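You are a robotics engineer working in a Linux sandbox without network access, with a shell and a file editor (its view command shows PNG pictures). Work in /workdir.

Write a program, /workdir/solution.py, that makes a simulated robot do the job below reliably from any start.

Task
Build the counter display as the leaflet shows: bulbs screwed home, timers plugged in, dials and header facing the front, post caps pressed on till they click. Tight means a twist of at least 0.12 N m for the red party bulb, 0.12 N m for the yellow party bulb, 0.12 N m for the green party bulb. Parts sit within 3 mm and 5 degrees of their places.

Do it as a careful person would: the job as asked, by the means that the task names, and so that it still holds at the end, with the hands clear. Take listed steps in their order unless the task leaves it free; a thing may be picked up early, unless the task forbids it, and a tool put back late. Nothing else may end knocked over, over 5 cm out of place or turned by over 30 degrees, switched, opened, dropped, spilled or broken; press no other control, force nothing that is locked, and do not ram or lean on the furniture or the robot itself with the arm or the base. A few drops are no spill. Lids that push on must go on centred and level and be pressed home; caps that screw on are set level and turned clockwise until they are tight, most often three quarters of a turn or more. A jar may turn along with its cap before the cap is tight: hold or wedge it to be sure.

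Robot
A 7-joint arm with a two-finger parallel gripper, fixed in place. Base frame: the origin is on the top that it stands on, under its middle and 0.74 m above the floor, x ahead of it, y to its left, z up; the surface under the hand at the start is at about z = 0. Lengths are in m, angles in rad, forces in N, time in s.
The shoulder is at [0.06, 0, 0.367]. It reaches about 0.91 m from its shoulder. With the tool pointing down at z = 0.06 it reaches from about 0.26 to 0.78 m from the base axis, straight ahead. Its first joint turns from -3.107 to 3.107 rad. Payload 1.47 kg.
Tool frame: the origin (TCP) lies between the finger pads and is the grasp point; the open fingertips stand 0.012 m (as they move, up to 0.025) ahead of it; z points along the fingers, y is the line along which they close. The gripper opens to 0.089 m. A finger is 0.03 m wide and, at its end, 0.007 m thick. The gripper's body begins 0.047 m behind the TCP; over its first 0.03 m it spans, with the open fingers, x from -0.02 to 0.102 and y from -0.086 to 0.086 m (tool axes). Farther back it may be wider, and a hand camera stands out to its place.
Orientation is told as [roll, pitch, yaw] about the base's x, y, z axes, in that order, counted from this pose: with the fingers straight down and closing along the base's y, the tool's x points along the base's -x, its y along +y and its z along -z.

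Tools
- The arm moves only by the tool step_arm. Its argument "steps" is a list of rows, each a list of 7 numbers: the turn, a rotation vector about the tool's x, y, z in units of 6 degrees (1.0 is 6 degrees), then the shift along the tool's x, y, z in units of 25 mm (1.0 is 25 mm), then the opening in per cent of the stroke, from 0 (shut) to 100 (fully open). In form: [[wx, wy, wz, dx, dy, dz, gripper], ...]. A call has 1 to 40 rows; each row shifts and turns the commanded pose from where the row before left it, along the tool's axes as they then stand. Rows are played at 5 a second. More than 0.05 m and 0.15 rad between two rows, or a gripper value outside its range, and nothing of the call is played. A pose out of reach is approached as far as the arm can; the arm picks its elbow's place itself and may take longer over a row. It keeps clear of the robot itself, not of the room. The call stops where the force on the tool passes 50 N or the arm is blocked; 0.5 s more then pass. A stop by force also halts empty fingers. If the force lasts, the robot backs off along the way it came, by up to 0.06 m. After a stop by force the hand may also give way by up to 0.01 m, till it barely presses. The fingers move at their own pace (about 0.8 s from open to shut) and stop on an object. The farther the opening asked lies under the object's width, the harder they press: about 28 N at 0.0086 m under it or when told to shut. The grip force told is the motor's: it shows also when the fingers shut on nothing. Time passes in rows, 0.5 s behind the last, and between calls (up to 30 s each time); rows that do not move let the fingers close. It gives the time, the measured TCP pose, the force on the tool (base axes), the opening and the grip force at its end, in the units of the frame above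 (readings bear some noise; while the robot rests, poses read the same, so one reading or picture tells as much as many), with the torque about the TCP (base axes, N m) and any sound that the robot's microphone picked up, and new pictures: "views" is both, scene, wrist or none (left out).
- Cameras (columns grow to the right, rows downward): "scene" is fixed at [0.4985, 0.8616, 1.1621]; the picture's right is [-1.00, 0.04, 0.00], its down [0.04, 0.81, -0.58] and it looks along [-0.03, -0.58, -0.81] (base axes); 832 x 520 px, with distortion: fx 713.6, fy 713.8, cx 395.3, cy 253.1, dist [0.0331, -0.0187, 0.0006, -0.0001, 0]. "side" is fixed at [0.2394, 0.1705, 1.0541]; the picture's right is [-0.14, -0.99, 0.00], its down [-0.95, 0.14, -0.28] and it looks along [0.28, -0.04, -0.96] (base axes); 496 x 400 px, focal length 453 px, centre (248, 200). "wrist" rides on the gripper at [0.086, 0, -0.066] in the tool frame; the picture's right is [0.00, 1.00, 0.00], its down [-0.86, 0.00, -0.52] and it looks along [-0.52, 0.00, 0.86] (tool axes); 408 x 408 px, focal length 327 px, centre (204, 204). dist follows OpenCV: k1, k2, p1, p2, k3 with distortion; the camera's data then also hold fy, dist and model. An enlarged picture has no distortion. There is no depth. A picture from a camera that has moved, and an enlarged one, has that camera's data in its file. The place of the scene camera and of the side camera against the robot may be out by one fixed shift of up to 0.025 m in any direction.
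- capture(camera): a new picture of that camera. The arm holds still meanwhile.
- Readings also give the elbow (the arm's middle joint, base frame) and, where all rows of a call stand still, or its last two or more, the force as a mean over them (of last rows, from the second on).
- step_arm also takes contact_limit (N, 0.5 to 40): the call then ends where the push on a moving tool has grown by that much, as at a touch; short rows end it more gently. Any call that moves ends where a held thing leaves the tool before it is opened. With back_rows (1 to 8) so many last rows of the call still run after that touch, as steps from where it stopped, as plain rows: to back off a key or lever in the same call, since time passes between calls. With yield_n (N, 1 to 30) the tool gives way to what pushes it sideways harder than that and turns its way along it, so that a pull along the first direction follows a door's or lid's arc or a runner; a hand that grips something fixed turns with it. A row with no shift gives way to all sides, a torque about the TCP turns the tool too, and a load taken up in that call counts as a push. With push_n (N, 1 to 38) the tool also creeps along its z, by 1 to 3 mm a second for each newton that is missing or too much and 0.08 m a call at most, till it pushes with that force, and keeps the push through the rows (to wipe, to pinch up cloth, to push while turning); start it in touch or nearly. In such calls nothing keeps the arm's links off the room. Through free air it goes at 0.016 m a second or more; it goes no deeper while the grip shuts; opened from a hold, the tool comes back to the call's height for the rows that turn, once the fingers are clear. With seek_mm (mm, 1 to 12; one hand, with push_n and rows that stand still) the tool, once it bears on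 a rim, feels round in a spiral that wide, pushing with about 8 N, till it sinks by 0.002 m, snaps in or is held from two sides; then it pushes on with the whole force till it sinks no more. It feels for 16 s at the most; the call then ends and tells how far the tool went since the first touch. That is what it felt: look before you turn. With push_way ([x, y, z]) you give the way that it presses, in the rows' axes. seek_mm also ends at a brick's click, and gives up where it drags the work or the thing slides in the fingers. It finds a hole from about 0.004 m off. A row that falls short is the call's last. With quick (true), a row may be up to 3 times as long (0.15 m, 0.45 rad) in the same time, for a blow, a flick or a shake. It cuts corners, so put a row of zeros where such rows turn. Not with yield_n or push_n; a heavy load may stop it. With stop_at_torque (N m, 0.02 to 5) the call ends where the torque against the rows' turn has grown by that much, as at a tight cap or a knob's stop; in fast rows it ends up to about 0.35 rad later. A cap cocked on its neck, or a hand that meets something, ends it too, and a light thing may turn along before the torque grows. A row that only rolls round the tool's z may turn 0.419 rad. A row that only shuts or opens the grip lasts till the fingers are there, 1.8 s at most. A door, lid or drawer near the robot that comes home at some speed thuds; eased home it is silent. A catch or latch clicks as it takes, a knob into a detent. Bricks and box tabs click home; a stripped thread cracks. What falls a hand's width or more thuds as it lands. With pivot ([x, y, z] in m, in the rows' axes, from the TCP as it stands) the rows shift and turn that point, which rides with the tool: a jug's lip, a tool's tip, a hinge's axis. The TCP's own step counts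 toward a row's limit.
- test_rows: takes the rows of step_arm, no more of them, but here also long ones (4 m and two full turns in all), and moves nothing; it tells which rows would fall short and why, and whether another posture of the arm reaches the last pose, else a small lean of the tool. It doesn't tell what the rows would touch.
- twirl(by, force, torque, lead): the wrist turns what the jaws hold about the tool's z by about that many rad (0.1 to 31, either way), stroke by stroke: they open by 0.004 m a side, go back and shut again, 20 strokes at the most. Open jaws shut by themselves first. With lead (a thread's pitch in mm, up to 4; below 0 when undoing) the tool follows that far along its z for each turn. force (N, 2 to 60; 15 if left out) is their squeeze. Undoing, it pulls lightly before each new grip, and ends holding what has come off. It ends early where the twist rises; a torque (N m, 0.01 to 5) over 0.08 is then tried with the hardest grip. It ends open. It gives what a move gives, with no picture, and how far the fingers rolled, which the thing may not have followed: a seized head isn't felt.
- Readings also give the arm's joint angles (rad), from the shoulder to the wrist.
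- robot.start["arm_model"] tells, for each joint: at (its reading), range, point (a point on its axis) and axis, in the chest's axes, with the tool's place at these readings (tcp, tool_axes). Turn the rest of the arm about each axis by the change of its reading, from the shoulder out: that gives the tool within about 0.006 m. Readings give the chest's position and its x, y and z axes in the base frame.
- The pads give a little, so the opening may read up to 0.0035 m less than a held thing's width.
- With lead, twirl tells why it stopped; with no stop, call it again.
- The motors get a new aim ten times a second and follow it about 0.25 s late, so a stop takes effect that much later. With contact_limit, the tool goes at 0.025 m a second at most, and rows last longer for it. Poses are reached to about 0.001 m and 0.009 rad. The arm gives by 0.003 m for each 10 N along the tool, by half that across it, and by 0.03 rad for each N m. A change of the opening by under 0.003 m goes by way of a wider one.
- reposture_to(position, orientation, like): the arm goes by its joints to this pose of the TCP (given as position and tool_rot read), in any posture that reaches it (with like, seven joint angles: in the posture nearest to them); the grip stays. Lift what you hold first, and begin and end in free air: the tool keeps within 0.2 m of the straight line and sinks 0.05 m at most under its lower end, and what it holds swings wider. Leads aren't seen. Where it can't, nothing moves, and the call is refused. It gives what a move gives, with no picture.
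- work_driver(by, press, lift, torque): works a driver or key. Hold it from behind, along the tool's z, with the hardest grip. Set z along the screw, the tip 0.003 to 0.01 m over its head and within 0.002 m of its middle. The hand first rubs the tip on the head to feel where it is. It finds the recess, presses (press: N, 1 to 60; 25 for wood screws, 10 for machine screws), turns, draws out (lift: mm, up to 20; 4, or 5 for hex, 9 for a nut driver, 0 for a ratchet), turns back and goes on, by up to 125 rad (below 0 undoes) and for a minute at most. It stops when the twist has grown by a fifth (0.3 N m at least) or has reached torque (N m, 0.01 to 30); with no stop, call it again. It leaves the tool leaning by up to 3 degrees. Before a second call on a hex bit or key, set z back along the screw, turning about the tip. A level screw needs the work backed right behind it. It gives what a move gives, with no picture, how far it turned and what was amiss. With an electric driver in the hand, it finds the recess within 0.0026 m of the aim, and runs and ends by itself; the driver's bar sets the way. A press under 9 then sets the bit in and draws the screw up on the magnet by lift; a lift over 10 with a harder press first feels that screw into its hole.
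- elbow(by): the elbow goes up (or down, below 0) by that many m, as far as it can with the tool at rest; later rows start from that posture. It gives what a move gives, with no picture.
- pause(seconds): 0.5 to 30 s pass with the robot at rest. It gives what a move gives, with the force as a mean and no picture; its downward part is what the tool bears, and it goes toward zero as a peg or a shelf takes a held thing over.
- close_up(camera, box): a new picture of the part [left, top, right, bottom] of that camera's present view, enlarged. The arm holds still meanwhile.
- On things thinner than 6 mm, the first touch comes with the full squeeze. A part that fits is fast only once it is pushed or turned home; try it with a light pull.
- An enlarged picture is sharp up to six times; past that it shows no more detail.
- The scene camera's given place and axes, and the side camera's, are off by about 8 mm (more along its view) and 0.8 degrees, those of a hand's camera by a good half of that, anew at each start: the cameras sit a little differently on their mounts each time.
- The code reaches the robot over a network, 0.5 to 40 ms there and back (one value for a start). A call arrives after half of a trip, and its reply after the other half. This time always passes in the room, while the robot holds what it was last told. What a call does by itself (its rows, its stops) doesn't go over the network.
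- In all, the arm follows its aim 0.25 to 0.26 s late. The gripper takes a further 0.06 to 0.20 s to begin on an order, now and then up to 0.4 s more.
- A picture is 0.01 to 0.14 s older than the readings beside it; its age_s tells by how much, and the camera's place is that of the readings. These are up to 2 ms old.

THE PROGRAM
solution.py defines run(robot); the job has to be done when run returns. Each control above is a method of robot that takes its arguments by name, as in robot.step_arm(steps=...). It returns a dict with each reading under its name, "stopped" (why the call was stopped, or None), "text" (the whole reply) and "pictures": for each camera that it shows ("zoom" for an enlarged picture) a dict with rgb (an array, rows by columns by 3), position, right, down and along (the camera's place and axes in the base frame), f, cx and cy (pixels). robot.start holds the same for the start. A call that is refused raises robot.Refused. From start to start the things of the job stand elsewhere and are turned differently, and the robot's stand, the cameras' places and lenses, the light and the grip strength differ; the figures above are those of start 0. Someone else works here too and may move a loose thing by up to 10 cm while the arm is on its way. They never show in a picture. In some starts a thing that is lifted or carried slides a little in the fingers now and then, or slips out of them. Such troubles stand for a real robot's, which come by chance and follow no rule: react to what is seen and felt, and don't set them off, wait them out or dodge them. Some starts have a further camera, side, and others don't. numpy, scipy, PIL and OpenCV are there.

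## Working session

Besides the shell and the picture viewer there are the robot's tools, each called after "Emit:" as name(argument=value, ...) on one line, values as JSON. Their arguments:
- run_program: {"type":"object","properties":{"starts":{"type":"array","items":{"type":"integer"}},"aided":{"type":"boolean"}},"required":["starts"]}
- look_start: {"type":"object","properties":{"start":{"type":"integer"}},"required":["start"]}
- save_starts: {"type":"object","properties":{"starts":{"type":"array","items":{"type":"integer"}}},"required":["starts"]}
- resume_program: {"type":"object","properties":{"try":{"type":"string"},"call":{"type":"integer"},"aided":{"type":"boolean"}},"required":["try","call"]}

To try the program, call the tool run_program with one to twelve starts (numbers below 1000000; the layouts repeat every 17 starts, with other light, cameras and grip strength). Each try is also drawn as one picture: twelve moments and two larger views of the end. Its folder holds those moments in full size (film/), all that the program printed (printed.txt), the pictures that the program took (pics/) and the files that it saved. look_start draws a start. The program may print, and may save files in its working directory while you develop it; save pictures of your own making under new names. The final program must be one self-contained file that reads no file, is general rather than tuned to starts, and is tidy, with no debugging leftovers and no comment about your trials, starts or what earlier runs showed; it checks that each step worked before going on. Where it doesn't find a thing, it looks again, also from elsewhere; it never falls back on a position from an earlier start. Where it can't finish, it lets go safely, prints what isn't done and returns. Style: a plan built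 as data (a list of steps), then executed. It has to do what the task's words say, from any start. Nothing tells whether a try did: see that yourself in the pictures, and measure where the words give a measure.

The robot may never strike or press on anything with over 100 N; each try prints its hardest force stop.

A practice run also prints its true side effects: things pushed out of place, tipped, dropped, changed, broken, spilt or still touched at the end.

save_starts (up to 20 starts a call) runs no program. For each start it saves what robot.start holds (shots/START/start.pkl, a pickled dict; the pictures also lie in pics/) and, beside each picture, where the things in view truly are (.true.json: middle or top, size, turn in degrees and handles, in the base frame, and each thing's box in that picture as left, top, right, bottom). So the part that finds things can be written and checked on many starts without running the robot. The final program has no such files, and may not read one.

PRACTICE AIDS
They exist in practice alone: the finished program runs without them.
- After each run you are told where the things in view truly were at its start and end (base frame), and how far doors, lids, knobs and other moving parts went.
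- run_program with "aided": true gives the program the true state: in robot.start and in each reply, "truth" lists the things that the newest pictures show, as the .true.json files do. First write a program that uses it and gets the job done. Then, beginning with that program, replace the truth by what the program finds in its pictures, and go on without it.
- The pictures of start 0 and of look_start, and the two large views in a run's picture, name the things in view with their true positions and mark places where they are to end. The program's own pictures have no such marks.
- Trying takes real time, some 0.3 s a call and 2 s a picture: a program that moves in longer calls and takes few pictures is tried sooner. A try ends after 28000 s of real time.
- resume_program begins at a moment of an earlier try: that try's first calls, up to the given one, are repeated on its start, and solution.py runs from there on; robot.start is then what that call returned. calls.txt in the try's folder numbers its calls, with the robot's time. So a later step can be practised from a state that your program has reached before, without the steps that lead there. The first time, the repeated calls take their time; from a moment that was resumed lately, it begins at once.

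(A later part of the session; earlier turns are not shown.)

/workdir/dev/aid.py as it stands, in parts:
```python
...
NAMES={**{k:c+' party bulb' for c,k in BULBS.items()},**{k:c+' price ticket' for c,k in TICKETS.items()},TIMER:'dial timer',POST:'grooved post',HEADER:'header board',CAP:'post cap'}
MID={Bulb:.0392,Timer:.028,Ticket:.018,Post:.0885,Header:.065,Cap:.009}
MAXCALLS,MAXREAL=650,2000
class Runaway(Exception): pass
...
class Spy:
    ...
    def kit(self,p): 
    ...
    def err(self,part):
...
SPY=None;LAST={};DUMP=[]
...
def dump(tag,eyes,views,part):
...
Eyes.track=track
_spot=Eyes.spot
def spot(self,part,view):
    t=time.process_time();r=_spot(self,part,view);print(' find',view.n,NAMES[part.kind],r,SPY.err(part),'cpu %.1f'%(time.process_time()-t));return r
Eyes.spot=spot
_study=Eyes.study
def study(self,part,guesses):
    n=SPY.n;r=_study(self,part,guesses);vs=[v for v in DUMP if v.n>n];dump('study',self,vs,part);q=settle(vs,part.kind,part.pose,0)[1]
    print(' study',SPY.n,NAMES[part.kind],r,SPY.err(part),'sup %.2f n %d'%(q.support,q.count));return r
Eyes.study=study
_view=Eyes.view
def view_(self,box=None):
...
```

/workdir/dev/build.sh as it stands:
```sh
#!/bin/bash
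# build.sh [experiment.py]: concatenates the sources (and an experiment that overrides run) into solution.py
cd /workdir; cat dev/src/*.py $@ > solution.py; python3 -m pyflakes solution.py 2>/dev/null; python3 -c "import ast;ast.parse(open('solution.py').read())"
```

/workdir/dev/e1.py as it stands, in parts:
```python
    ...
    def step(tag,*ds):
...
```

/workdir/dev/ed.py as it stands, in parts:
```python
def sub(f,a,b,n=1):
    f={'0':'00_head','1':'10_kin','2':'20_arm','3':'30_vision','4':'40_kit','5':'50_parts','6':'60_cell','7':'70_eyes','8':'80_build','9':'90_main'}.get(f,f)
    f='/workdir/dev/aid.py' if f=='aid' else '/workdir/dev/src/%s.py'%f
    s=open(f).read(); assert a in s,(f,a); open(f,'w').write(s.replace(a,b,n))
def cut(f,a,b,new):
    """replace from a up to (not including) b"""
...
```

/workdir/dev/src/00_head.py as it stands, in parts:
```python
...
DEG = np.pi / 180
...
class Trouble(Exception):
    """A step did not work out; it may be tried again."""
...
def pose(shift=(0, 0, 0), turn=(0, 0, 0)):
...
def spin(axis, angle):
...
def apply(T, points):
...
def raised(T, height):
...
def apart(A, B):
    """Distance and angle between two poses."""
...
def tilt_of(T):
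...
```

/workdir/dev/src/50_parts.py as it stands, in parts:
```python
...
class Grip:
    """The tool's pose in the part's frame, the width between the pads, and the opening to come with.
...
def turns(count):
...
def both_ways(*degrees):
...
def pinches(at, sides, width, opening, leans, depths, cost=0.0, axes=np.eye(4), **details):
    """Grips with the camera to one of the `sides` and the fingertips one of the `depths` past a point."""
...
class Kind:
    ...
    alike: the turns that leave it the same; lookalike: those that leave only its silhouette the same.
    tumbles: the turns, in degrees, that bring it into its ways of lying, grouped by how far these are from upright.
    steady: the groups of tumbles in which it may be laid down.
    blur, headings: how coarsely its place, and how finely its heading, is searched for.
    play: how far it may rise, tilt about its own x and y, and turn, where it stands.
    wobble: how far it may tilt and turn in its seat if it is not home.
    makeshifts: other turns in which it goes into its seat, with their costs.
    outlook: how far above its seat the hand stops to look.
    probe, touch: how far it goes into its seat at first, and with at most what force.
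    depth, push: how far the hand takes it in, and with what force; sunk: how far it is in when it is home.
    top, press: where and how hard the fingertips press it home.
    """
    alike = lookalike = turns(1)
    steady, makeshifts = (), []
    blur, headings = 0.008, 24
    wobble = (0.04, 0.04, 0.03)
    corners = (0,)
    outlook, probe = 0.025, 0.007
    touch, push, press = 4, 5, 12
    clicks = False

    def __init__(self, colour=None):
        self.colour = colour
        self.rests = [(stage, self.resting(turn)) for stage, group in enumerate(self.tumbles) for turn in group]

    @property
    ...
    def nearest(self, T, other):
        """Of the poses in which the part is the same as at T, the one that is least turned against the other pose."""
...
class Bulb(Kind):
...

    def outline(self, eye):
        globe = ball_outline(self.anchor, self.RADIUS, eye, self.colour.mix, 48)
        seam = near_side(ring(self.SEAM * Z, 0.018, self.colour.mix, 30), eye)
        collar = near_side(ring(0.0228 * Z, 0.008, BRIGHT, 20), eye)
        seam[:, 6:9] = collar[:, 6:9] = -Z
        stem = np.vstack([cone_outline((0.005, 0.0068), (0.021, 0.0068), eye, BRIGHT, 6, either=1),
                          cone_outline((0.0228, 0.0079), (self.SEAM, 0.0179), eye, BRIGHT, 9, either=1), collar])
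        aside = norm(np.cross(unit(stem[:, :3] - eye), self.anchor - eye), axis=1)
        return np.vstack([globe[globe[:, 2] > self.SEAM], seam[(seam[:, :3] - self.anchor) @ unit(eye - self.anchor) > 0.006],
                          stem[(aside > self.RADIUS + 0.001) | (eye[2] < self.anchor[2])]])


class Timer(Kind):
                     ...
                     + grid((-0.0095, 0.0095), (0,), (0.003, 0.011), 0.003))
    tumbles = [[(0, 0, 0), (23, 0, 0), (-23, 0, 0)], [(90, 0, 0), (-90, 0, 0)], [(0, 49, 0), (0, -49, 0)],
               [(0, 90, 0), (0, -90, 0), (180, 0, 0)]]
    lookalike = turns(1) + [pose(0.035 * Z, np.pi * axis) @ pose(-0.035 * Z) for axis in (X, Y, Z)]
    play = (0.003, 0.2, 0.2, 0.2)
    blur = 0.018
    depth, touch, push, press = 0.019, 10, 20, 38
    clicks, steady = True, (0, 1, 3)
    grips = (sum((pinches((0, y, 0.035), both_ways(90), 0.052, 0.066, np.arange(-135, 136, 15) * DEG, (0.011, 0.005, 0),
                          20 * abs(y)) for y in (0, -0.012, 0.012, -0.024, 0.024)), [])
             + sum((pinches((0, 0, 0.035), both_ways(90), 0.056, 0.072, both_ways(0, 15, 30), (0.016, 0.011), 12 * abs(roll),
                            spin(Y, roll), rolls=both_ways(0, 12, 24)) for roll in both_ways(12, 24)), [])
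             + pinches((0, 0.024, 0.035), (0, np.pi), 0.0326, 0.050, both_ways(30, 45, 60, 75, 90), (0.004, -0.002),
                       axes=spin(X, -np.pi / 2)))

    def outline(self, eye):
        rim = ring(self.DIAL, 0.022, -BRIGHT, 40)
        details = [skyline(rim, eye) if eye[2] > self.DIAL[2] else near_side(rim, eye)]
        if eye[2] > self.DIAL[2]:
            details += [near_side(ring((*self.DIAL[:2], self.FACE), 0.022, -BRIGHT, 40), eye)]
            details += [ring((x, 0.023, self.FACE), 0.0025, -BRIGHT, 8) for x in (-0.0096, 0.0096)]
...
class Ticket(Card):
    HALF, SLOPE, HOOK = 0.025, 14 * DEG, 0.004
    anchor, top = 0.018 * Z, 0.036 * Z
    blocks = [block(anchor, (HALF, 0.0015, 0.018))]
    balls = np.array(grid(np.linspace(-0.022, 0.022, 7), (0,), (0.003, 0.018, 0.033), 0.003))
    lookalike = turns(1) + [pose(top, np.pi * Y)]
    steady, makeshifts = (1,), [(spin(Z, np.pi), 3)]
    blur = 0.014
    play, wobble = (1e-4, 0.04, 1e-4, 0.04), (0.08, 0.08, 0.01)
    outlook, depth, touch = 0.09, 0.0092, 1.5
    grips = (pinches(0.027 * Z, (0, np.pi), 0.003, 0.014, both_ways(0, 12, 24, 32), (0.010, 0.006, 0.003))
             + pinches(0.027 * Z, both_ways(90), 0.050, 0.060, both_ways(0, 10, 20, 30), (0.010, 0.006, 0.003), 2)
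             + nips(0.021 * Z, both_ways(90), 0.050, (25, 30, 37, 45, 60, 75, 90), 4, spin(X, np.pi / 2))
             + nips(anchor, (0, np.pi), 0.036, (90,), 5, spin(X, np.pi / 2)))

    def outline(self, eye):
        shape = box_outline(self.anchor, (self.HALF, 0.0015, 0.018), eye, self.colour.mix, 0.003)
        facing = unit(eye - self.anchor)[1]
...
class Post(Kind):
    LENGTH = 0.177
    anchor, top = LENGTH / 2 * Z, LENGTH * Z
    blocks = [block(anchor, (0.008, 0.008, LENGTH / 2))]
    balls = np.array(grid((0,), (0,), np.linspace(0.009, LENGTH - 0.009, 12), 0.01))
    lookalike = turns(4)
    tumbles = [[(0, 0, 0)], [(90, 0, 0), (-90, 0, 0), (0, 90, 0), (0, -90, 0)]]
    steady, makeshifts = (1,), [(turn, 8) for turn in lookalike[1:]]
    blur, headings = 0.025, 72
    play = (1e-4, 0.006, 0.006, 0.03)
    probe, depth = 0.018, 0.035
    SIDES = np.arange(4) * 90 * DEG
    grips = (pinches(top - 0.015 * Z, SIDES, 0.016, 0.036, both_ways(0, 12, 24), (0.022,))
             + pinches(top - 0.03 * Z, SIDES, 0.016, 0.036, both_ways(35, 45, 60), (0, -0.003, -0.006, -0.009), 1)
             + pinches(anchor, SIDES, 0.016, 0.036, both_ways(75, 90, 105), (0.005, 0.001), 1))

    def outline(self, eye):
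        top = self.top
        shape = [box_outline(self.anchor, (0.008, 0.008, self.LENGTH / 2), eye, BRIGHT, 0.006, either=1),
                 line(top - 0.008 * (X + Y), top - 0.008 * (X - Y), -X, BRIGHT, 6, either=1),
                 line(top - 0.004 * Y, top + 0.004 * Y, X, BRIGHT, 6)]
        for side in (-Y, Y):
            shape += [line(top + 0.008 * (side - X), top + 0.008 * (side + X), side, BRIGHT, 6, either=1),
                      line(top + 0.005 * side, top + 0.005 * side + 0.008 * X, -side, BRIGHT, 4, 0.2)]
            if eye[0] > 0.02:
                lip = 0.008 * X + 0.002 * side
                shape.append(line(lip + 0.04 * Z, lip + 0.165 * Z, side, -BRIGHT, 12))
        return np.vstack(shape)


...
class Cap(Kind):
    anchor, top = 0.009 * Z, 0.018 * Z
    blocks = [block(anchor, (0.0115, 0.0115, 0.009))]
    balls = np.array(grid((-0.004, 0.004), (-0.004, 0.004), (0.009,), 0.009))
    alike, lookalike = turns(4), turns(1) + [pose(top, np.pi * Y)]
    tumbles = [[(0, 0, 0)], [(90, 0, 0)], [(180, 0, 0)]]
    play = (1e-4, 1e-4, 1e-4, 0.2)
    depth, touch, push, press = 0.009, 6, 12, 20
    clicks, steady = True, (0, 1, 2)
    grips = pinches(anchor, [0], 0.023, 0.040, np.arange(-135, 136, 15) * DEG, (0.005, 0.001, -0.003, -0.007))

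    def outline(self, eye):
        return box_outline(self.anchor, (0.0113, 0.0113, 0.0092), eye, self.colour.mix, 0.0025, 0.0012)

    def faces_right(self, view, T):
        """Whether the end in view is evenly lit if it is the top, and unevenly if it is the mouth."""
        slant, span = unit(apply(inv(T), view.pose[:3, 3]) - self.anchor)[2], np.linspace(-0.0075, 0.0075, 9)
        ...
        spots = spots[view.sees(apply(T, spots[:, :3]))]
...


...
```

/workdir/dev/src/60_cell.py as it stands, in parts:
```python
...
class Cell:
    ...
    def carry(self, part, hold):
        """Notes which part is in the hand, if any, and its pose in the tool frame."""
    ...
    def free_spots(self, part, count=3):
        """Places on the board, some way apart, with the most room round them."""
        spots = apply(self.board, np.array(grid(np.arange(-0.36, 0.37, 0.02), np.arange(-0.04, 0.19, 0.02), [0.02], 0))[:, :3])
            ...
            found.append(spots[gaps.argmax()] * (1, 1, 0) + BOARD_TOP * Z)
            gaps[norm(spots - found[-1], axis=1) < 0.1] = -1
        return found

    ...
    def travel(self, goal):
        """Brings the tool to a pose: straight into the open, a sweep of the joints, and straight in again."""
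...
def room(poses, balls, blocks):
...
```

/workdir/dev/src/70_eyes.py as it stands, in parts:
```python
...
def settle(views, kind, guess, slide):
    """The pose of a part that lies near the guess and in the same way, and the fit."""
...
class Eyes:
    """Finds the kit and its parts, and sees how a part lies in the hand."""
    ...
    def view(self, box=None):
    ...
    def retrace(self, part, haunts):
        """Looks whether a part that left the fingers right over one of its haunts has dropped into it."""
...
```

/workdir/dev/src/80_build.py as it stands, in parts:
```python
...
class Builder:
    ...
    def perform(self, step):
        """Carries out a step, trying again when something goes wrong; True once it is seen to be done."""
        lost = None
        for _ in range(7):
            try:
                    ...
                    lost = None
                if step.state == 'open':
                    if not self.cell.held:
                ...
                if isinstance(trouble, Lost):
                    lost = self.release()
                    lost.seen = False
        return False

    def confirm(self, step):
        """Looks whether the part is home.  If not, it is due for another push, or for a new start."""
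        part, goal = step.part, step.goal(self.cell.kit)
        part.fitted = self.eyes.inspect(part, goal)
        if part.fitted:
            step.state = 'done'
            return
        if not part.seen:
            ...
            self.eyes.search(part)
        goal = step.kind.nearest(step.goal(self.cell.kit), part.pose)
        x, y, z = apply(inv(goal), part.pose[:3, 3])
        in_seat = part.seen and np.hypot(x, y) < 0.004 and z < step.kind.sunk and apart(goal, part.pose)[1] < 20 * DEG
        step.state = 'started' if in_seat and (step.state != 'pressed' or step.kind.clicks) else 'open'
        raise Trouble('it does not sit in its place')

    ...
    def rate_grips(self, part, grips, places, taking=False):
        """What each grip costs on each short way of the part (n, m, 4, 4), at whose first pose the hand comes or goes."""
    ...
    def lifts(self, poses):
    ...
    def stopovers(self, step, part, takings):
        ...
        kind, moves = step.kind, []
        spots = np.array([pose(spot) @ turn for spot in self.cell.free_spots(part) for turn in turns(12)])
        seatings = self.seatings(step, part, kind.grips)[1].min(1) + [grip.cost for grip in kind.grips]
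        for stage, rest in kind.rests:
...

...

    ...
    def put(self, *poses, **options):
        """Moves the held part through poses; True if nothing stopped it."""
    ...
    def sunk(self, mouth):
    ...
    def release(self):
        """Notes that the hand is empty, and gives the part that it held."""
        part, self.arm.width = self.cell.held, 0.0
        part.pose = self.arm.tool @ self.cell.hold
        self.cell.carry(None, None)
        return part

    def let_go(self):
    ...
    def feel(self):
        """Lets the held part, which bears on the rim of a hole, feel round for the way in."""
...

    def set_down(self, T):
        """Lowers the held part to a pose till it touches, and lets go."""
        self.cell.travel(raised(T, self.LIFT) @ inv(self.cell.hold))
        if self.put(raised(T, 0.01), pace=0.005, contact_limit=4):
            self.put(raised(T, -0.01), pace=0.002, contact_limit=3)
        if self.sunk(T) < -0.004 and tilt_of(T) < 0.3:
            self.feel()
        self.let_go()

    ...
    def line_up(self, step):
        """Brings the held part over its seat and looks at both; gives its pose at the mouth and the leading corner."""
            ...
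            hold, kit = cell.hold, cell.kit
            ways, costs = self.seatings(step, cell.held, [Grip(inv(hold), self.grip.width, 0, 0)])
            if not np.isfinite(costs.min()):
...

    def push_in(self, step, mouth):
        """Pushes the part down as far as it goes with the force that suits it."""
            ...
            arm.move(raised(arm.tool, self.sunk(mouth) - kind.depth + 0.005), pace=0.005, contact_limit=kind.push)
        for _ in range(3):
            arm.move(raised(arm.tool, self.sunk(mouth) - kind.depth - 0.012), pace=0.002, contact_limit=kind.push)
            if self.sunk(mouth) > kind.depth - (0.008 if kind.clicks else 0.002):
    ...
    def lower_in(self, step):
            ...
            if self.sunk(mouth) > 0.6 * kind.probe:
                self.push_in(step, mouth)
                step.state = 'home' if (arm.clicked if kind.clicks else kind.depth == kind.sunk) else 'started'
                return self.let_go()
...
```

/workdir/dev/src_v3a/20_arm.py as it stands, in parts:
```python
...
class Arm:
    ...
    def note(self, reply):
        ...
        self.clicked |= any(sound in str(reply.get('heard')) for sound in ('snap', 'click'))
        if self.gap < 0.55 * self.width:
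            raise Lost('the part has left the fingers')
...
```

```bash
cd /workdir/dev; cat > /tmp/e.py <<'EOF'
import sys; sys.path.insert(0,'/workdir/dev')
from ed import *
sub('2','''        if self.gap < 0.55 * self.width:''','''        if self.width and (self.gap < 0.55 * self.width or 'left the tool' in str(self.stopped)):''')
sub('5','''    probe, touch: how far it goes into its seat at first, and with at most what force.
''','''    probe, touch: how far it goes into its seat at first, and with at most what force; bite: from where on it is in.
''')
sub('5','outlook, probe = 0.025, 0.007','outlook, probe, bite = 0.025, 0.007, 0.004')
sub('5','outlook, depth, touch = 0.09, 0.0092, 1.5','outlook, bite, depth, touch = 0.09, 0.002, 0.0092, 1.5')
sub('5','probe, depth = 0.018, 0.035','probe, bite, depth = 0.018, 0.01, 0.035')
sub('5','''0.052, 0.066, np.arange(-135, 136, 15) * DEG''','''0.052, 0.066, np.arange(-180, 180, 15) * DEG''')
cut('5','''             + pinches((0, 0.024, 0.035), (0, np.pi), 0.0326''','''
    def outline''','''             + pinches((0, 0.024, 0.035), (0, np.pi), 0.0326, 0.050, both_ways(0, 15, 30, 45, 60, 75, 90), (0.004, -0.002),
                       axes=spin(X, -np.pi / 2))
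             + pinches((0, -0.018, 0.0372), (0, np.pi), 0.0368, 0.054, both_ways(0, 20, 40, 60, 80), (0.004, -0.002), 2,
                       spin(X, np.pi / 2)))
''')
sub('5','''0.023, 0.040, np.arange(-135, 136, 15) * DEG''','''0.023, 0.040, np.arange(-165, 166, 15) * DEG''')
cut('8','''        lost = None
        for _ in range(7):''','''                if step.state == 'open':''','''        lost = False
        for _ in range(10):
            try:
                if lost:
                    lost = False
                    self.eyes.retrace(step.part, (self.taken_from, raised(self.cell.kit @ step.mouth, -step.kind.fall)))
                    step.state = 'started' if self.is_in_seat(step) else 'open'
''')
sub('8','''                    lost = self.release()
                    lost.seen = False
        return False
''','''                    self.release()
                    lost, step.part.seen = True, False
        return False

    def is_in_seat(self, step):
        """Whether the part was seen standing in its seat, if not all the way down."""
        part, kind = step.part, step.kind
        goal = kind.nearest(step.goal(self.cell.kit), part.pose)
        x, y, z = apply(inv(goal), part.pose[:3, 3])
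        return part.seen and np.hypot(x, y) < 0.004 and z < kind.sunk and apart(goal, part.pose)[1] < 20 * DEG
''')
cut('8','''        goal = step.kind.nearest(step.goal(self.cell.kit), part.pose)
        x, y, z''','''        raise Trouble('it does not sit''','''        worth_a_push = self.is_in_seat(step) and (step.state != 'pressed' or step.kind.clicks)
        step.state = 'started' if worth_a_push else 'open'
''')
sub('8','''        part, self.arm.width = self.cell.held, 0.0
        part.pose = self.arm.tool @ self.cell.hold
        self.cell.carry(None, None)
        return part
''','''        self.cell.held.pose, self.arm.width = self.arm.tool @ self.cell.hold, 0.0
        self.cell.carry(None, None)
''')
sub('8','"""Notes that the hand is empty, and gives the part that it held."""','"""Notes that the hand is empty."""')
cut('8','    def set_down(self, T):','''        if self.put(raised(T, 0.01)''','''    def present_grip(self):
        return Grip(inv(self.cell.hold), self.grip.width, 0, 0)

    def set_down(self, wish):
        """Lowers the held part till it touches, and lets go: as wished if the hand can, or else where there is room."""
        part, kind = self.cell.held, self.cell.held.kind
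        options = [(0, wish)] + [(10 + stage, spot @ rest @ turn) for spot in self.cell.free_spots(part)
                                 for stage, rest in kind.rests if stage in kind.steady for turn in kind.alike]
        extras, places = map(np.array, zip(*options))
        T = places[np.argmin(self.rate_grips(part, [self.present_grip()], self.lifts(places))[0] + extras)]
        self.cell.travel(raised(T, self.LIFT) @ inv(self.cell.hold))
''')
sub('8','''        if self.sunk(T) < -0.004 and tilt_of(T) < 0.3:
            self.feel()''','''        if self.sunk(T) < -0.004 and tilt_of(T) < 0.3 and not isinstance(kind, Card):
            self.feel()''')
sub('8','[Grip(inv(hold), self.grip.width, 0, 0)]','[self.present_grip()]')
sub('8','''        spots = np.array([pose(spot) @ turn for spot in self.cell.free_spots(part) for turn in turns(12)])
''','''        spots = self.cell.free_spots(part)
''')
sub('6','"""Places on the board, some way apart, with the most room round them."""','"""Poses, with all headings, at those few places on the board that have the most room round them."""')
sub('6','''            gaps[norm(spots - found[-1], axis=1) < 0.1] = -1
        return found''','''            gaps[norm(spots - found[-1], axis=1) < 0.1] = -1
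        return np.array([pose(spot) @ turn for spot in found for turn in turns(12)])''')
cut('8','''        for _ in range(3):
            mouth, _ = self.line_up(step)''','''                self.push_in(step, mouth)
                step.state = 'home' if''','''        for aside in (0, 0.0007, -0.0007):
            mouth = self.line_up(step)[0] @ pose(aside * Y)
            if self.put(raised(mouth, 0.007), pace=0.005, contact_limit=kind.touch + 2):
                self.put(raised(mouth, -kind.probe), pace=0.0015, contact_limit=kind.touch)
            if self.sunk(mouth) < kind.bite and not isinstance(kind, Card):
                self.feel()
            if self.sunk(mouth) > kind.bite:
''')
# aid
cut('aid','_spot=Eyes.spot','_view=Eyes.view','''_spot=Eyes.spot
def spot(self,part,view,tried):
    t=time.process_time();r=_spot(self,part,view,tried);print(' find',view.n,NAMES[part.kind],r,SPY.err(part),'cpu %.1f'%(time.process_time()-t));return r
Eyes.spot=spot
_study=Eyes.study
def study(self,part,centre):
    n=SPY.n;t=time.process_time();r=_study(self,part,centre);vs=[v for v in DUMP if v.n>n];vs and dump('study',self,vs,part);q=settle(vs,part.kind,part.pose,0)[1]
    print(' study',n,'-',SPY.n,NAMES[part.kind],r,'at',SPY.kit(centre),'views',len(vs),SPY.err(part),'sup %.2f n %d'%(q.support,q.count),'cpu %.0f'%(time.process_time()-t));return r
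Eyes.study=study
''')
EOF
python3 /tmp/e.py; bash build.sh; grep -n "release()" src/*.py; sed -n '/def perform/,/def look_over/p' src/80_build.py
```

```text
src/80_build.py:51:                    self.release()
src/80_build.py:215:                self.release()
src/80_build.py:237:        self.release()
    def perform(self, step):
        """Carries out a step, trying again when something goes wrong; True once it is seen to be done."""
        lost = False
        for _ in range(10):
            try:
                if lost:
                    lost = False
                    self.eyes.retrace(step.part, (self.taken_from, raised(self.cell.kit @ step.mouth, -step.kind.fall)))
                    step.state = 'started' if self.is_in_seat(step) else 'open'
                if step.state == 'open':
                    if not self.cell.held:
                        self.fetch(step)
                    getattr(self, step.start)(step)
                if step.state == 'started':
                    getattr(self, step.finish)(step)
                self.confirm(step)
                return True
            except Trouble as trouble:
                print(f'{step.title}: {trouble}')
                if isinstance(trouble, Lost):
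                    self.release()
                    lost, step.part.seen = True, False
        return False

    def is_in_seat(self, step):
        """Whether the part was seen standing in its seat, if not all the way down."""
        part, kind = step.part, step.kind
        goal = kind.nearest(step.goal(self.cell.kit), part.pose)
        x, y, z = apply(inv(goal), part.pose[:3, 3])
        return part.seen and np.hypot(x, y) < 0.004 and z < kind.sunk and apart(goal, part.pose)[1] < 20 * DEG

    def confirm(self, step):
        """Looks whether the part is home.  If not, it is due for another push, or for a new start."""
        part, goal = step.part, step.goal(self.cell.kit)
        part.fitted = self.eyes.inspect(part, goal)
        if part.fitted:
            step.state = 'done'
            return
        if not part.seen:
            self.eyes.refind_plinth()
            self.eyes.search(part)
        worth_a_push = self.is_in_seat(step) and (step.state != 'pressed' or step.kind.clicks)
        step.state = 'started' if worth_a_push else 'open'
        raise Trouble('it does not sit in its place')

    def look_over(self, plan):
```

```bash
cd /workdir/dev; cat > /tmp/e.py <<'EOF'
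import sys; sys.path.insert(0,'/workdir/dev')
from ed import *
sub('8','''        if part.fitted:
            step.state = 'done'
''','''        if part.fitted and step.state != 'started':
            step.state = 'done'
''')
sub('aid','MAXCALLS,MAXREAL=650,2000','MAXCALLS,MAXREAL=900,3600')
EOF
python3 /tmp/e.py; bash build.sh dev/aid.py
```

```text
(no output)
```

Emit:
run_program(starts=[17,19,20,23,24,31], aided=true)

```text
start 17: the program ran to its end; ended at 1977 s after 901 calls; force stops 1, the hardest at 50 N; side effects: disp header is still touched; picture: runs/023_start17/film.png
truly, at the start (base frame, m): grooved post middle [0.694, 0.289, 0.098], turned -135.0 degrees; grooved post middle [0.764, 0.218, 0.098], turned -135.0 degrees; header board middle [0.786, 0.296, 0.074], turned -45.0 degrees; red price ticket middle [0.697, 0.172, 0.027], turned -135.0 degrees; yellow price ticket middle [0.747, 0.123, 0.027], turned -135.0 degrees; green price ticket middle [0.648, 0.222, 0.027], turned -135.0 degrees; post cap middle [0.63, 0.331, 0.018], turned -135.0 degrees; post cap middle [0.581, 0.282, 0.018], turned -135.0 degrees; red party bulb middle [0.372, -0.224, 0.048], turned -34.0 degrees; yellow party bulb middle [0.255, -0.079, 0.048], turned -135.0 degrees; green party bulb middle [0.319, -0.142, 0.048], turned -135.0 degrees; dial timer middle [0.199, -0.185, 0.04], turned -135.0 degrees; dial timer middle [0.291, -0.277, 0.04], turned -135.0 degrees; display leaflet middle [0.698, -0.152, 0.133], turned -135.0 degrees; display kit board middle [0.492, 0.031, 0.019], turned -135.0 degrees; blue tape gun middle [0.117, -0.352, 0.029], turned -43.0 degrees
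truly, at the end (base frame, m): grooved post middle [0.574, 0.118, 0.124], turned -135.0 degrees; grooved post middle [0.404, -0.051, 0.124], turned 45.0 degrees; header board middle [0.488, 0.032, 0.297], turned -135.0 degrees; red price ticket middle [0.446, 0.178, 0.053], turned -135.0 degrees; yellow price ticket middle [0.395, 0.127, 0.053], turned -135.0 degrees; green price ticket middle [0.344, 0.076, 0.053], turned -135.0 degrees; post cap middle [0.63, 0.332, 0.018], turned -135.0 degrees; post cap middle [0.581, 0.282, 0.018], turned -135.0 degrees; red party bulb middle [0.497, 0.128, 0.083], turned 14.0 degrees; yellow party bulb middle [0.458, 0.083, 0.078], turned -104.0 degrees; green party bulb middle [0.395, 0.026, 0.083], turned -104.0 degrees; dial timer middle [0.322, -0.008, 0.066], turned -135.0 degrees; dial timer middle [0.532, 0.201, 0.066], turned -135.0 degrees; display plinth middle [0.442, 0.08, 0.04], turned -135.0 degrees; display kit board middle [0.492, 0.031, 0.019], turned -135.0 degrees; display leaflet middle [0.698, -0.152, 0.133], turned -135.0 degrees
                                                                                                                                                                                                                                                                                                                                                                                                                                                                                                                                                                                                                                                                                                                                                                                                                                                                                                                                                                                                                                                                                                                                                                                                                                                                                                                                        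                                                                                                                                                                                                                                                                                                                                                                                                                                                                                                                                                                                                                                                                                                                                                                                                                                                                                                                                                                                                                                                                                          NOT DONE ['screw in the yellow bulb', 'slide in the header', 'press on the left cap', 'press on the right cap'] ['Runaway()'] calls 901 real 3266 cpu 348 pics 76

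start 19: the program ran to its end; ended at 1470 s after 651 calls; force stops 0; side effects: none; picture: runs/023_start19/film.png
truly, at the start (base frame, m): grooved post middle [0.286, 0.445, 0.098], turned -90.0 degrees; grooved post middle [0.386, 0.445, 0.098], turned -90.0 degrees; header board middle [0.346, 0.515, 0.074], turned 0.0 degrees; red price ticket middle [0.371, 0.365, 0.027], turned -90.0 degrees; yellow price ticket middle [0.441, 0.365, 0.027], turned -90.0 degrees; green price ticket middle [0.301, 0.365, 0.027], turned -90.0 degrees; post cap middle [0.211, 0.43, 0.018], turned -90.0 degrees; post cap middle [0.206, 0.375, 0.018], turned 6.0 degrees; red party bulb middle [0.425, -0.144, 0.048], turned -33.0 degrees; yellow party bulb middle [0.236, -0.125, 0.048], turned -90.0 degrees; green party bulb middle [0.326, -0.125, 0.048], turned -90.0 degrees; dial timer middle [0.271, -0.24, 0.04], turned -90.0 degrees; dial timer middle [0.395, -0.255, 0.04], turned -45.0 degrees; display leaflet middle [0.596, 0.12, 0.133], turned -90.0 degrees; display kit board middle [0.326, 0.12, 0.019], turned -90.0 degrees; display plinth middle [0.256, 0.12, 0.04], turned -90.0 degrees
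truly, at the end (base frame, m): grooved post middle [0.321, -0.001, 0.124], turned 90.0 degrees; grooved post middle [0.322, 0.239, 0.124], turned -90.0 degrees; header board middle [0.322, 0.12, 0.135], turned -90.0 degrees; red price ticket middle [0.19, 0.191, 0.053], turned -90.0 degrees; yellow price ticket middle [0.441, 0.365, 0.027], turned -90.0 degrees; green price ticket middle [0.19, 0.047, 0.053], turned -90.0 degrees; post cap middle [0.322, 0.239, 0.212], turned 180.0 degrees; post cap middle [0.321, -0.001, 0.212], turned -90.0 degrees; red party bulb middle [0.261, 0.192, 0.083], turned 29.0 degrees; yellow party bulb middle [0.261, 0.12, 0.083], turned -10.0 degrees; green party bulb middle [0.261, 0.048, 0.083], turned -58.0 degrees; dial timer middle [0.233, -0.028, 0.066], turned -90.0 degrees; dial timer middle [0.496, -0.122, 0.037], turned -178.0 degrees; display plinth middle [0.256, 0.12, 0.04], turned -90.0 degrees; display kit board middle [0.326, 0.12, 0.019], turned -90.0 degrees; display leaflet middle [0.596, 0.12, 0.133], turned -90.0 degrees
                                                                                                                                                                                                                                                                                                                                                                                                                                                                                                                                                                                                                                                                                                                                                                                                                                                                                                                                                                                                                                                                                                                                                                                                                                                                                                                                                         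                                                                                                                                                                                                                                                                                                                                                                                                                                                                                                                                                                                                                                                                                                                                                                                                                                                                                                                                                                                                                                                                                                      NOT DONE ['plug in the left timer', 'slot in the yellow ticket', 'slot in the green ticket'] [] calls 651 real 2850 cpu 615 pics 132

start 20: the program ran to its end; ended at 2090 s after 810 calls; force stops 0; side effects: none; picture: runs/023_start20/film.png
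truly, at the start (base frame, m): grooved post middle [0.286, 0.645, 0.098], turned -90.0 degrees; grooved post middle [0.386, 0.645, 0.098], turned -90.0 degrees; header board middle [0.346, 0.715, 0.074], turned 0.0 degrees; red price ticket middle [0.371, 0.565, 0.027], turned -90.0 degrees; yellow price ticket middle [0.441, 0.565, 0.027], turned -90.0 degrees; green price ticket middle [0.301, 0.565, 0.027], turned -90.0 degrees; post cap middle [0.211, 0.63, 0.018], turned -90.0 degrees; post cap middle [0.211, 0.56, 0.018], turned -90.0 degrees; red party bulb middle [0.436, 0.068, 0.048], turned 159.0 degrees; yellow party bulb middle [0.236, 0.08, 0.048], turned -89.0 degrees; green party bulb middle [0.326, 0.075, 0.048], turned -90.0 degrees; dial timer middle [0.254, 0.032, 0.035], turned 126.0 degrees; dial timer middle [0.398, -0.031, 0.04], turned 12.0 degrees; display plinth middle [0.256, 0.32, 0.04], turned -90.0 degrees; display kit board middle [0.326, 0.32, 0.019], turned -90.0 degrees
truly, at the end (base frame, m): grooved post middle [0.323, 0.44, 0.124], turned -88.0 degrees; grooved post middle [0.322, 0.2, 0.124], turned 90.0 degrees; header board middle [0.323, 0.32, 0.135], turned -90.0 degrees; red price ticket middle [0.191, 0.392, 0.053], turned -90.0 degrees; yellow price ticket middle [0.191, 0.32, 0.053], turned -90.0 degrees; green price ticket middle [0.191, 0.248, 0.053], turned -90.0 degrees; post cap middle [0.322, 0.2, 0.212], turned -179.0 degrees; post cap middle [0.323, 0.44, 0.212], turned 4.0 degrees; red party bulb middle [0.262, 0.392, 0.083], turned -168.0 degrees; yellow party bulb middle [0.261, 0.32, 0.083], turned -86.0 degrees; green party bulb middle [0.261, 0.248, 0.083], turned -58.0 degrees; dial timer middle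 [0.234, 0.172, 0.067], turned -90.0 degrees; dial timer middle [0.235, 0.469, 0.066], turned -90.0 degrees; display kit board middle [0.326, 0.32, 0.019], turned -90.0 degrees; display plinth middle [0.256, 0.32, 0.04], turned -90.0 degrees; display leaflet middle [0.596, 0.32, 0.133], turned -90.0 degrees
                                                                                                                                                                                                                                                                                                                                                                                                                                                                                                                                                                                                                                                                                                                                                                                                                                                                                                                                                                                                                                                                                                                                                                                                                                                                                                                                                                                                                                                                                                                                                                                                                                                                                                                                                                                                                                                                                                                                                                                                                                                                                                                                                                           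                                                                                                                                                                                                                                                                                                                                 NOT DONE ['stand up the left post'] ['Runaway()'] calls 810 real 3602 cpu 1001 pics 171

start 23: the program ran to its end; ended at 1963 s after 707 calls; force stops 0; side effects: none; picture: runs/023_start23/film.png
truly, at the start (base frame, m): grooved post middle [0.658, 0.254, 0.098], turned -135.0 degrees; grooved post middle [0.729, 0.183, 0.098], turned -135.0 degrees; header board middle [0.75, 0.261, 0.074], turned -45.0 degrees; red price ticket middle [0.662, 0.137, 0.027], turned -135.0 degrees; yellow price ticket middle [0.711, 0.088, 0.027], turned -135.0 degrees; green price ticket middle [0.612, 0.187, 0.027], turned -135.0 degrees; post cap middle [0.595, 0.296, 0.018], turned -135.0 degrees; post cap middle [0.545, 0.233, 0.018], turned -40.0 degrees; red party bulb middle [0.347, -0.241, 0.048], turned -135.0 degrees; yellow party bulb middle [0.22, -0.114, 0.048], turned -135.0 degrees; green party bulb middle [0.284, -0.178, 0.048], turned -135.0 degrees; dial timer middle [0.163, -0.22, 0.04], turned -135.0 degrees; dial timer middle [0.264, -0.314, 0.04], turned 11.0 degrees; display plinth middle [0.407, 0.045, 0.04], turned -135.0 degrees; display kit board middle [0.457, -0.004, 0.019], turned -135.0 degrees
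truly, at the end (base frame, m): grooved post middle [0.539, 0.084, 0.124], turned -135.0 degrees; grooved post middle [0.369, -0.087, 0.124], turned 45.0 degrees; header board middle [0.454, -0.001, 0.135], turned -135.0 degrees; red price ticket middle [0.411, 0.143, 0.053], turned -135.0 degrees; yellow price ticket middle [0.36, 0.091, 0.053], turned -135.0 degrees; green price ticket middle [0.309, 0.04, 0.053], turned -135.0 degrees; post cap middle [0.539, 0.084, 0.212], turned -45.0 degrees; post cap middle [0.369, -0.087, 0.212], turned -45.0 degrees; red party bulb middle [0.461, 0.093, 0.083], turned -73.0 degrees; yellow party bulb middle [0.41, 0.042, 0.083], turned -103.0 degrees; green party bulb middle [0.36, -0.009, 0.083], turned -88.0 degrees; dial timer middle [0.497, 0.166, 0.066], turned -135.0 degrees; dial timer middle [0.287, -0.044, 0.066], turned -135.0 degrees; display plinth middle [0.407, 0.045, 0.04], turned -135.0 degrees; display kit board middle [0.457, -0.004, 0.019], turned -135.0 degrees; display leaflet middle [0.647, -0.195, 0.133], turned -135.0 degrees
                                                                                                                                                                                                                                                                                                                                                                                                                                                                                                                                                                                                                                                                                                                                                                                                                                                                                                                                                                                                                                                                                                                                                                                                                                                                                                                                        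                                                                                                                                                                                                                                                                                                                                                                                                                                                                                                                                                                                                                                                                                                                                                                                                                                                                                                                                                                                                                                                                                                                                         NOT DONE ['stand up the left post', 'stand up the right post'] ['Runaway()'] calls 707 real 3600 cpu 1057 pics 152

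start 24: the program ran to its end; ended at 1168 s after 518 calls; force stops 0; side effects: none; picture: runs/023_start24/film.png
truly, at the start (base frame, m): grooved post middle [0.286, 0.145, 0.098], turned -90.0 degrees; grooved post middle [0.386, 0.145, 0.098], turned -90.0 degrees; header board middle [0.346, 0.215, 0.074], turned 0.0 degrees; red price ticket middle [0.371, 0.065, 0.027], turned -90.0 degrees; yellow price ticket middle [0.441, 0.065, 0.027], turned -90.0 degrees; green price ticket middle [0.301, 0.065, 0.027], turned -90.0 degrees; post cap middle [0.211, 0.13, 0.018], turned -90.0 degrees; post cap middle [0.211, 0.06, 0.018], turned -90.0 degrees; red party bulb middle [0.416, -0.425, 0.048], turned -90.0 degrees; yellow party bulb middle [0.254, -0.442, 0.048], turned -141.0 degrees; green party bulb middle [0.326, -0.425, 0.048], turned -90.0 degrees; dial timer middle [0.271, -0.54, 0.04], turned -90.0 degrees; dial timer middle [0.401, -0.54, 0.04], turned -90.0 degrees; display plinth middle [0.256, -0.18, 0.04], turned -90.0 degrees; display kit board middle [0.326, -0.18, 0.019], turned -90.0 degrees; display leaflet middle [0.596, -0.18, 0.133], turned -90.0 degrees
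truly, at the end (base frame, m): grooved post middle [0.322, -0.3, 0.124], turned 90.0 degrees; grooved post middle [0.321, -0.06, 0.124], turned -90.0 degrees; header board middle [0.322, -0.18, 0.135], turned -90.0 degrees; red price ticket middle [0.19, -0.107, 0.053], turned -90.0 degrees; yellow price ticket middle [0.441, 0.065, 0.027], turned -90.0 degrees; green price ticket middle [0.189, -0.252, 0.053], turned -90.0 degrees; post cap middle [0.321, -0.06, 0.212], turned -180.0 degrees; post cap middle [0.211, 0.06, 0.018], turned -90.0 degrees; red party bulb middle [0.261, -0.108, 0.083], turned -70.0 degrees; yellow party bulb middle [0.261, -0.18, 0.083], turned -135.0 degrees; green party bulb middle [0.261, -0.252, 0.083], turned -88.0 degrees; dial timer middle [0.234, -0.329, 0.066], turned -90.0 degrees; dial timer middle [0.234, -0.032, 0.066], turned -90.0 degrees; display plinth middle [0.256, -0.18, 0.04], turned -90.0 degrees; display kit board middle [0.326, -0.18, 0.019], turned -90.0 degrees; display leaflet middle [0.596, -0.18, 0.133], turned -90.0 degrees
                                                                                                                                                                                                                                                                                                                                                                                                                                                                                                                                                                                                                                                                                                                                                                                                                                                                                                                                                                                                                                                                                                                                                                                                                                                                                                                                                 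                                                                                                                                                                                                                                                                                                                                                                                                                                                                                                                                                                                                                                                                                                                                                                                                                                                                                                                                                                                                                                                                                                                                           NOT DONE ['slot in the yellow ticket', 'press on the right cap'] [] calls 518 real 2494 cpu 455 pics 82

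start 31: the program ran to its end; ended at 1574 s after 901 calls; force stops 0; side effects: none; picture: runs/023_start31/film.png
truly, at the start (base frame, m): grooved post middle [0.286, 0.345, 0.098], turned -90.0 degrees; grooved post middle [0.386, 0.345, 0.098], turned -90.0 degrees; header board middle [0.346, 0.415, 0.074], turned 0.0 degrees; red price ticket middle [0.371, 0.265, 0.027], turned -90.0 degrees; yellow price ticket middle [0.441, 0.265, 0.027], turned -90.0 degrees; green price ticket middle [0.301, 0.265, 0.027], turned -90.0 degrees; post cap middle [0.231, 0.336, 0.018], turned -117.0 degrees; post cap middle [0.211, 0.26, 0.018], turned -90.0 degrees; red party bulb middle [0.432, -0.241, 0.048], turned 42.0 degrees; yellow party bulb middle [0.236, -0.225, 0.048], turned -90.0 degrees; green party bulb middle [0.312, -0.244, 0.048], turned 47.0 degrees; dial timer middle [0.271, -0.34, 0.04], turned -90.0 degrees; dial timer middle [0.401, -0.34, 0.04], turned -90.0 degrees; display leaflet middle [0.596, 0.02, 0.133], turned -90.0 degrees; display kit board middle [0.326, 0.02, 0.019], turned -90.0 degrees; display plinth middle [0.256, 0.02, 0.04], turned -90.0 degrees
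truly, at the end (base frame, m): grooved post middle [0.286, 0.345, 0.098], turned -90.0 degrees; grooved post middle [0.386, 0.345, 0.098], turned -90.0 degrees; header board middle [0.346, 0.415, 0.074], turned 0.0 degrees; red price ticket middle [0.191, 0.091, 0.053], turned 90.0 degrees; yellow price ticket middle [0.441, 0.265, 0.027], turned -90.0 degrees; green price ticket middle [0.19, -0.053, 0.053], turned -90.0 degrees; post cap middle [0.231, 0.336, 0.018], turned -117.0 degrees; post cap middle [0.211, 0.26, 0.018], turned -90.0 degrees; red party bulb middle [0.261, 0.092, 0.083], turned 75.0 degrees; yellow party bulb middle [0.261, 0.02, 0.083], turned -27.0 degrees; green party bulb middle [0.261, -0.052, 0.083], turned 52.0 degrees; dial timer middle [0.234, -0.129, 0.066], turned -90.0 degrees; dial timer middle [0.234, 0.169, 0.066], turned -90.0 degrees; display plinth middle [0.256, 0.02, 0.04], turned -90.0 degrees; display kit board middle [0.326, 0.02, 0.019], turned -90.0 degrees; display leaflet middle [0.596, 0.02, 0.133], turned -90.0 degrees
                                                                                                                                                                                                                                                                                                                                                                                                                                                                                                                                                                                                                                                                                                                                                                                                                                                                                                                                                                                                                                                                                                                                                                                                                                                                                                                                                            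                                                                                                                                                                                                                                                                                                                                                                                                                                                                                                                                                                                                                                                                                                                                                                                                                                                                                                                                                         NOT DONE ['slot in the red ticket', 'slot in the yellow ticket', 'slot in the green ticket', 'stand up the left post', 'stand up the right post', 'slide in the header', 'press on the left cap', 'press on the right cap'] ['Runaway()'] calls 901 real 2957 cpu 665 pics 131
```

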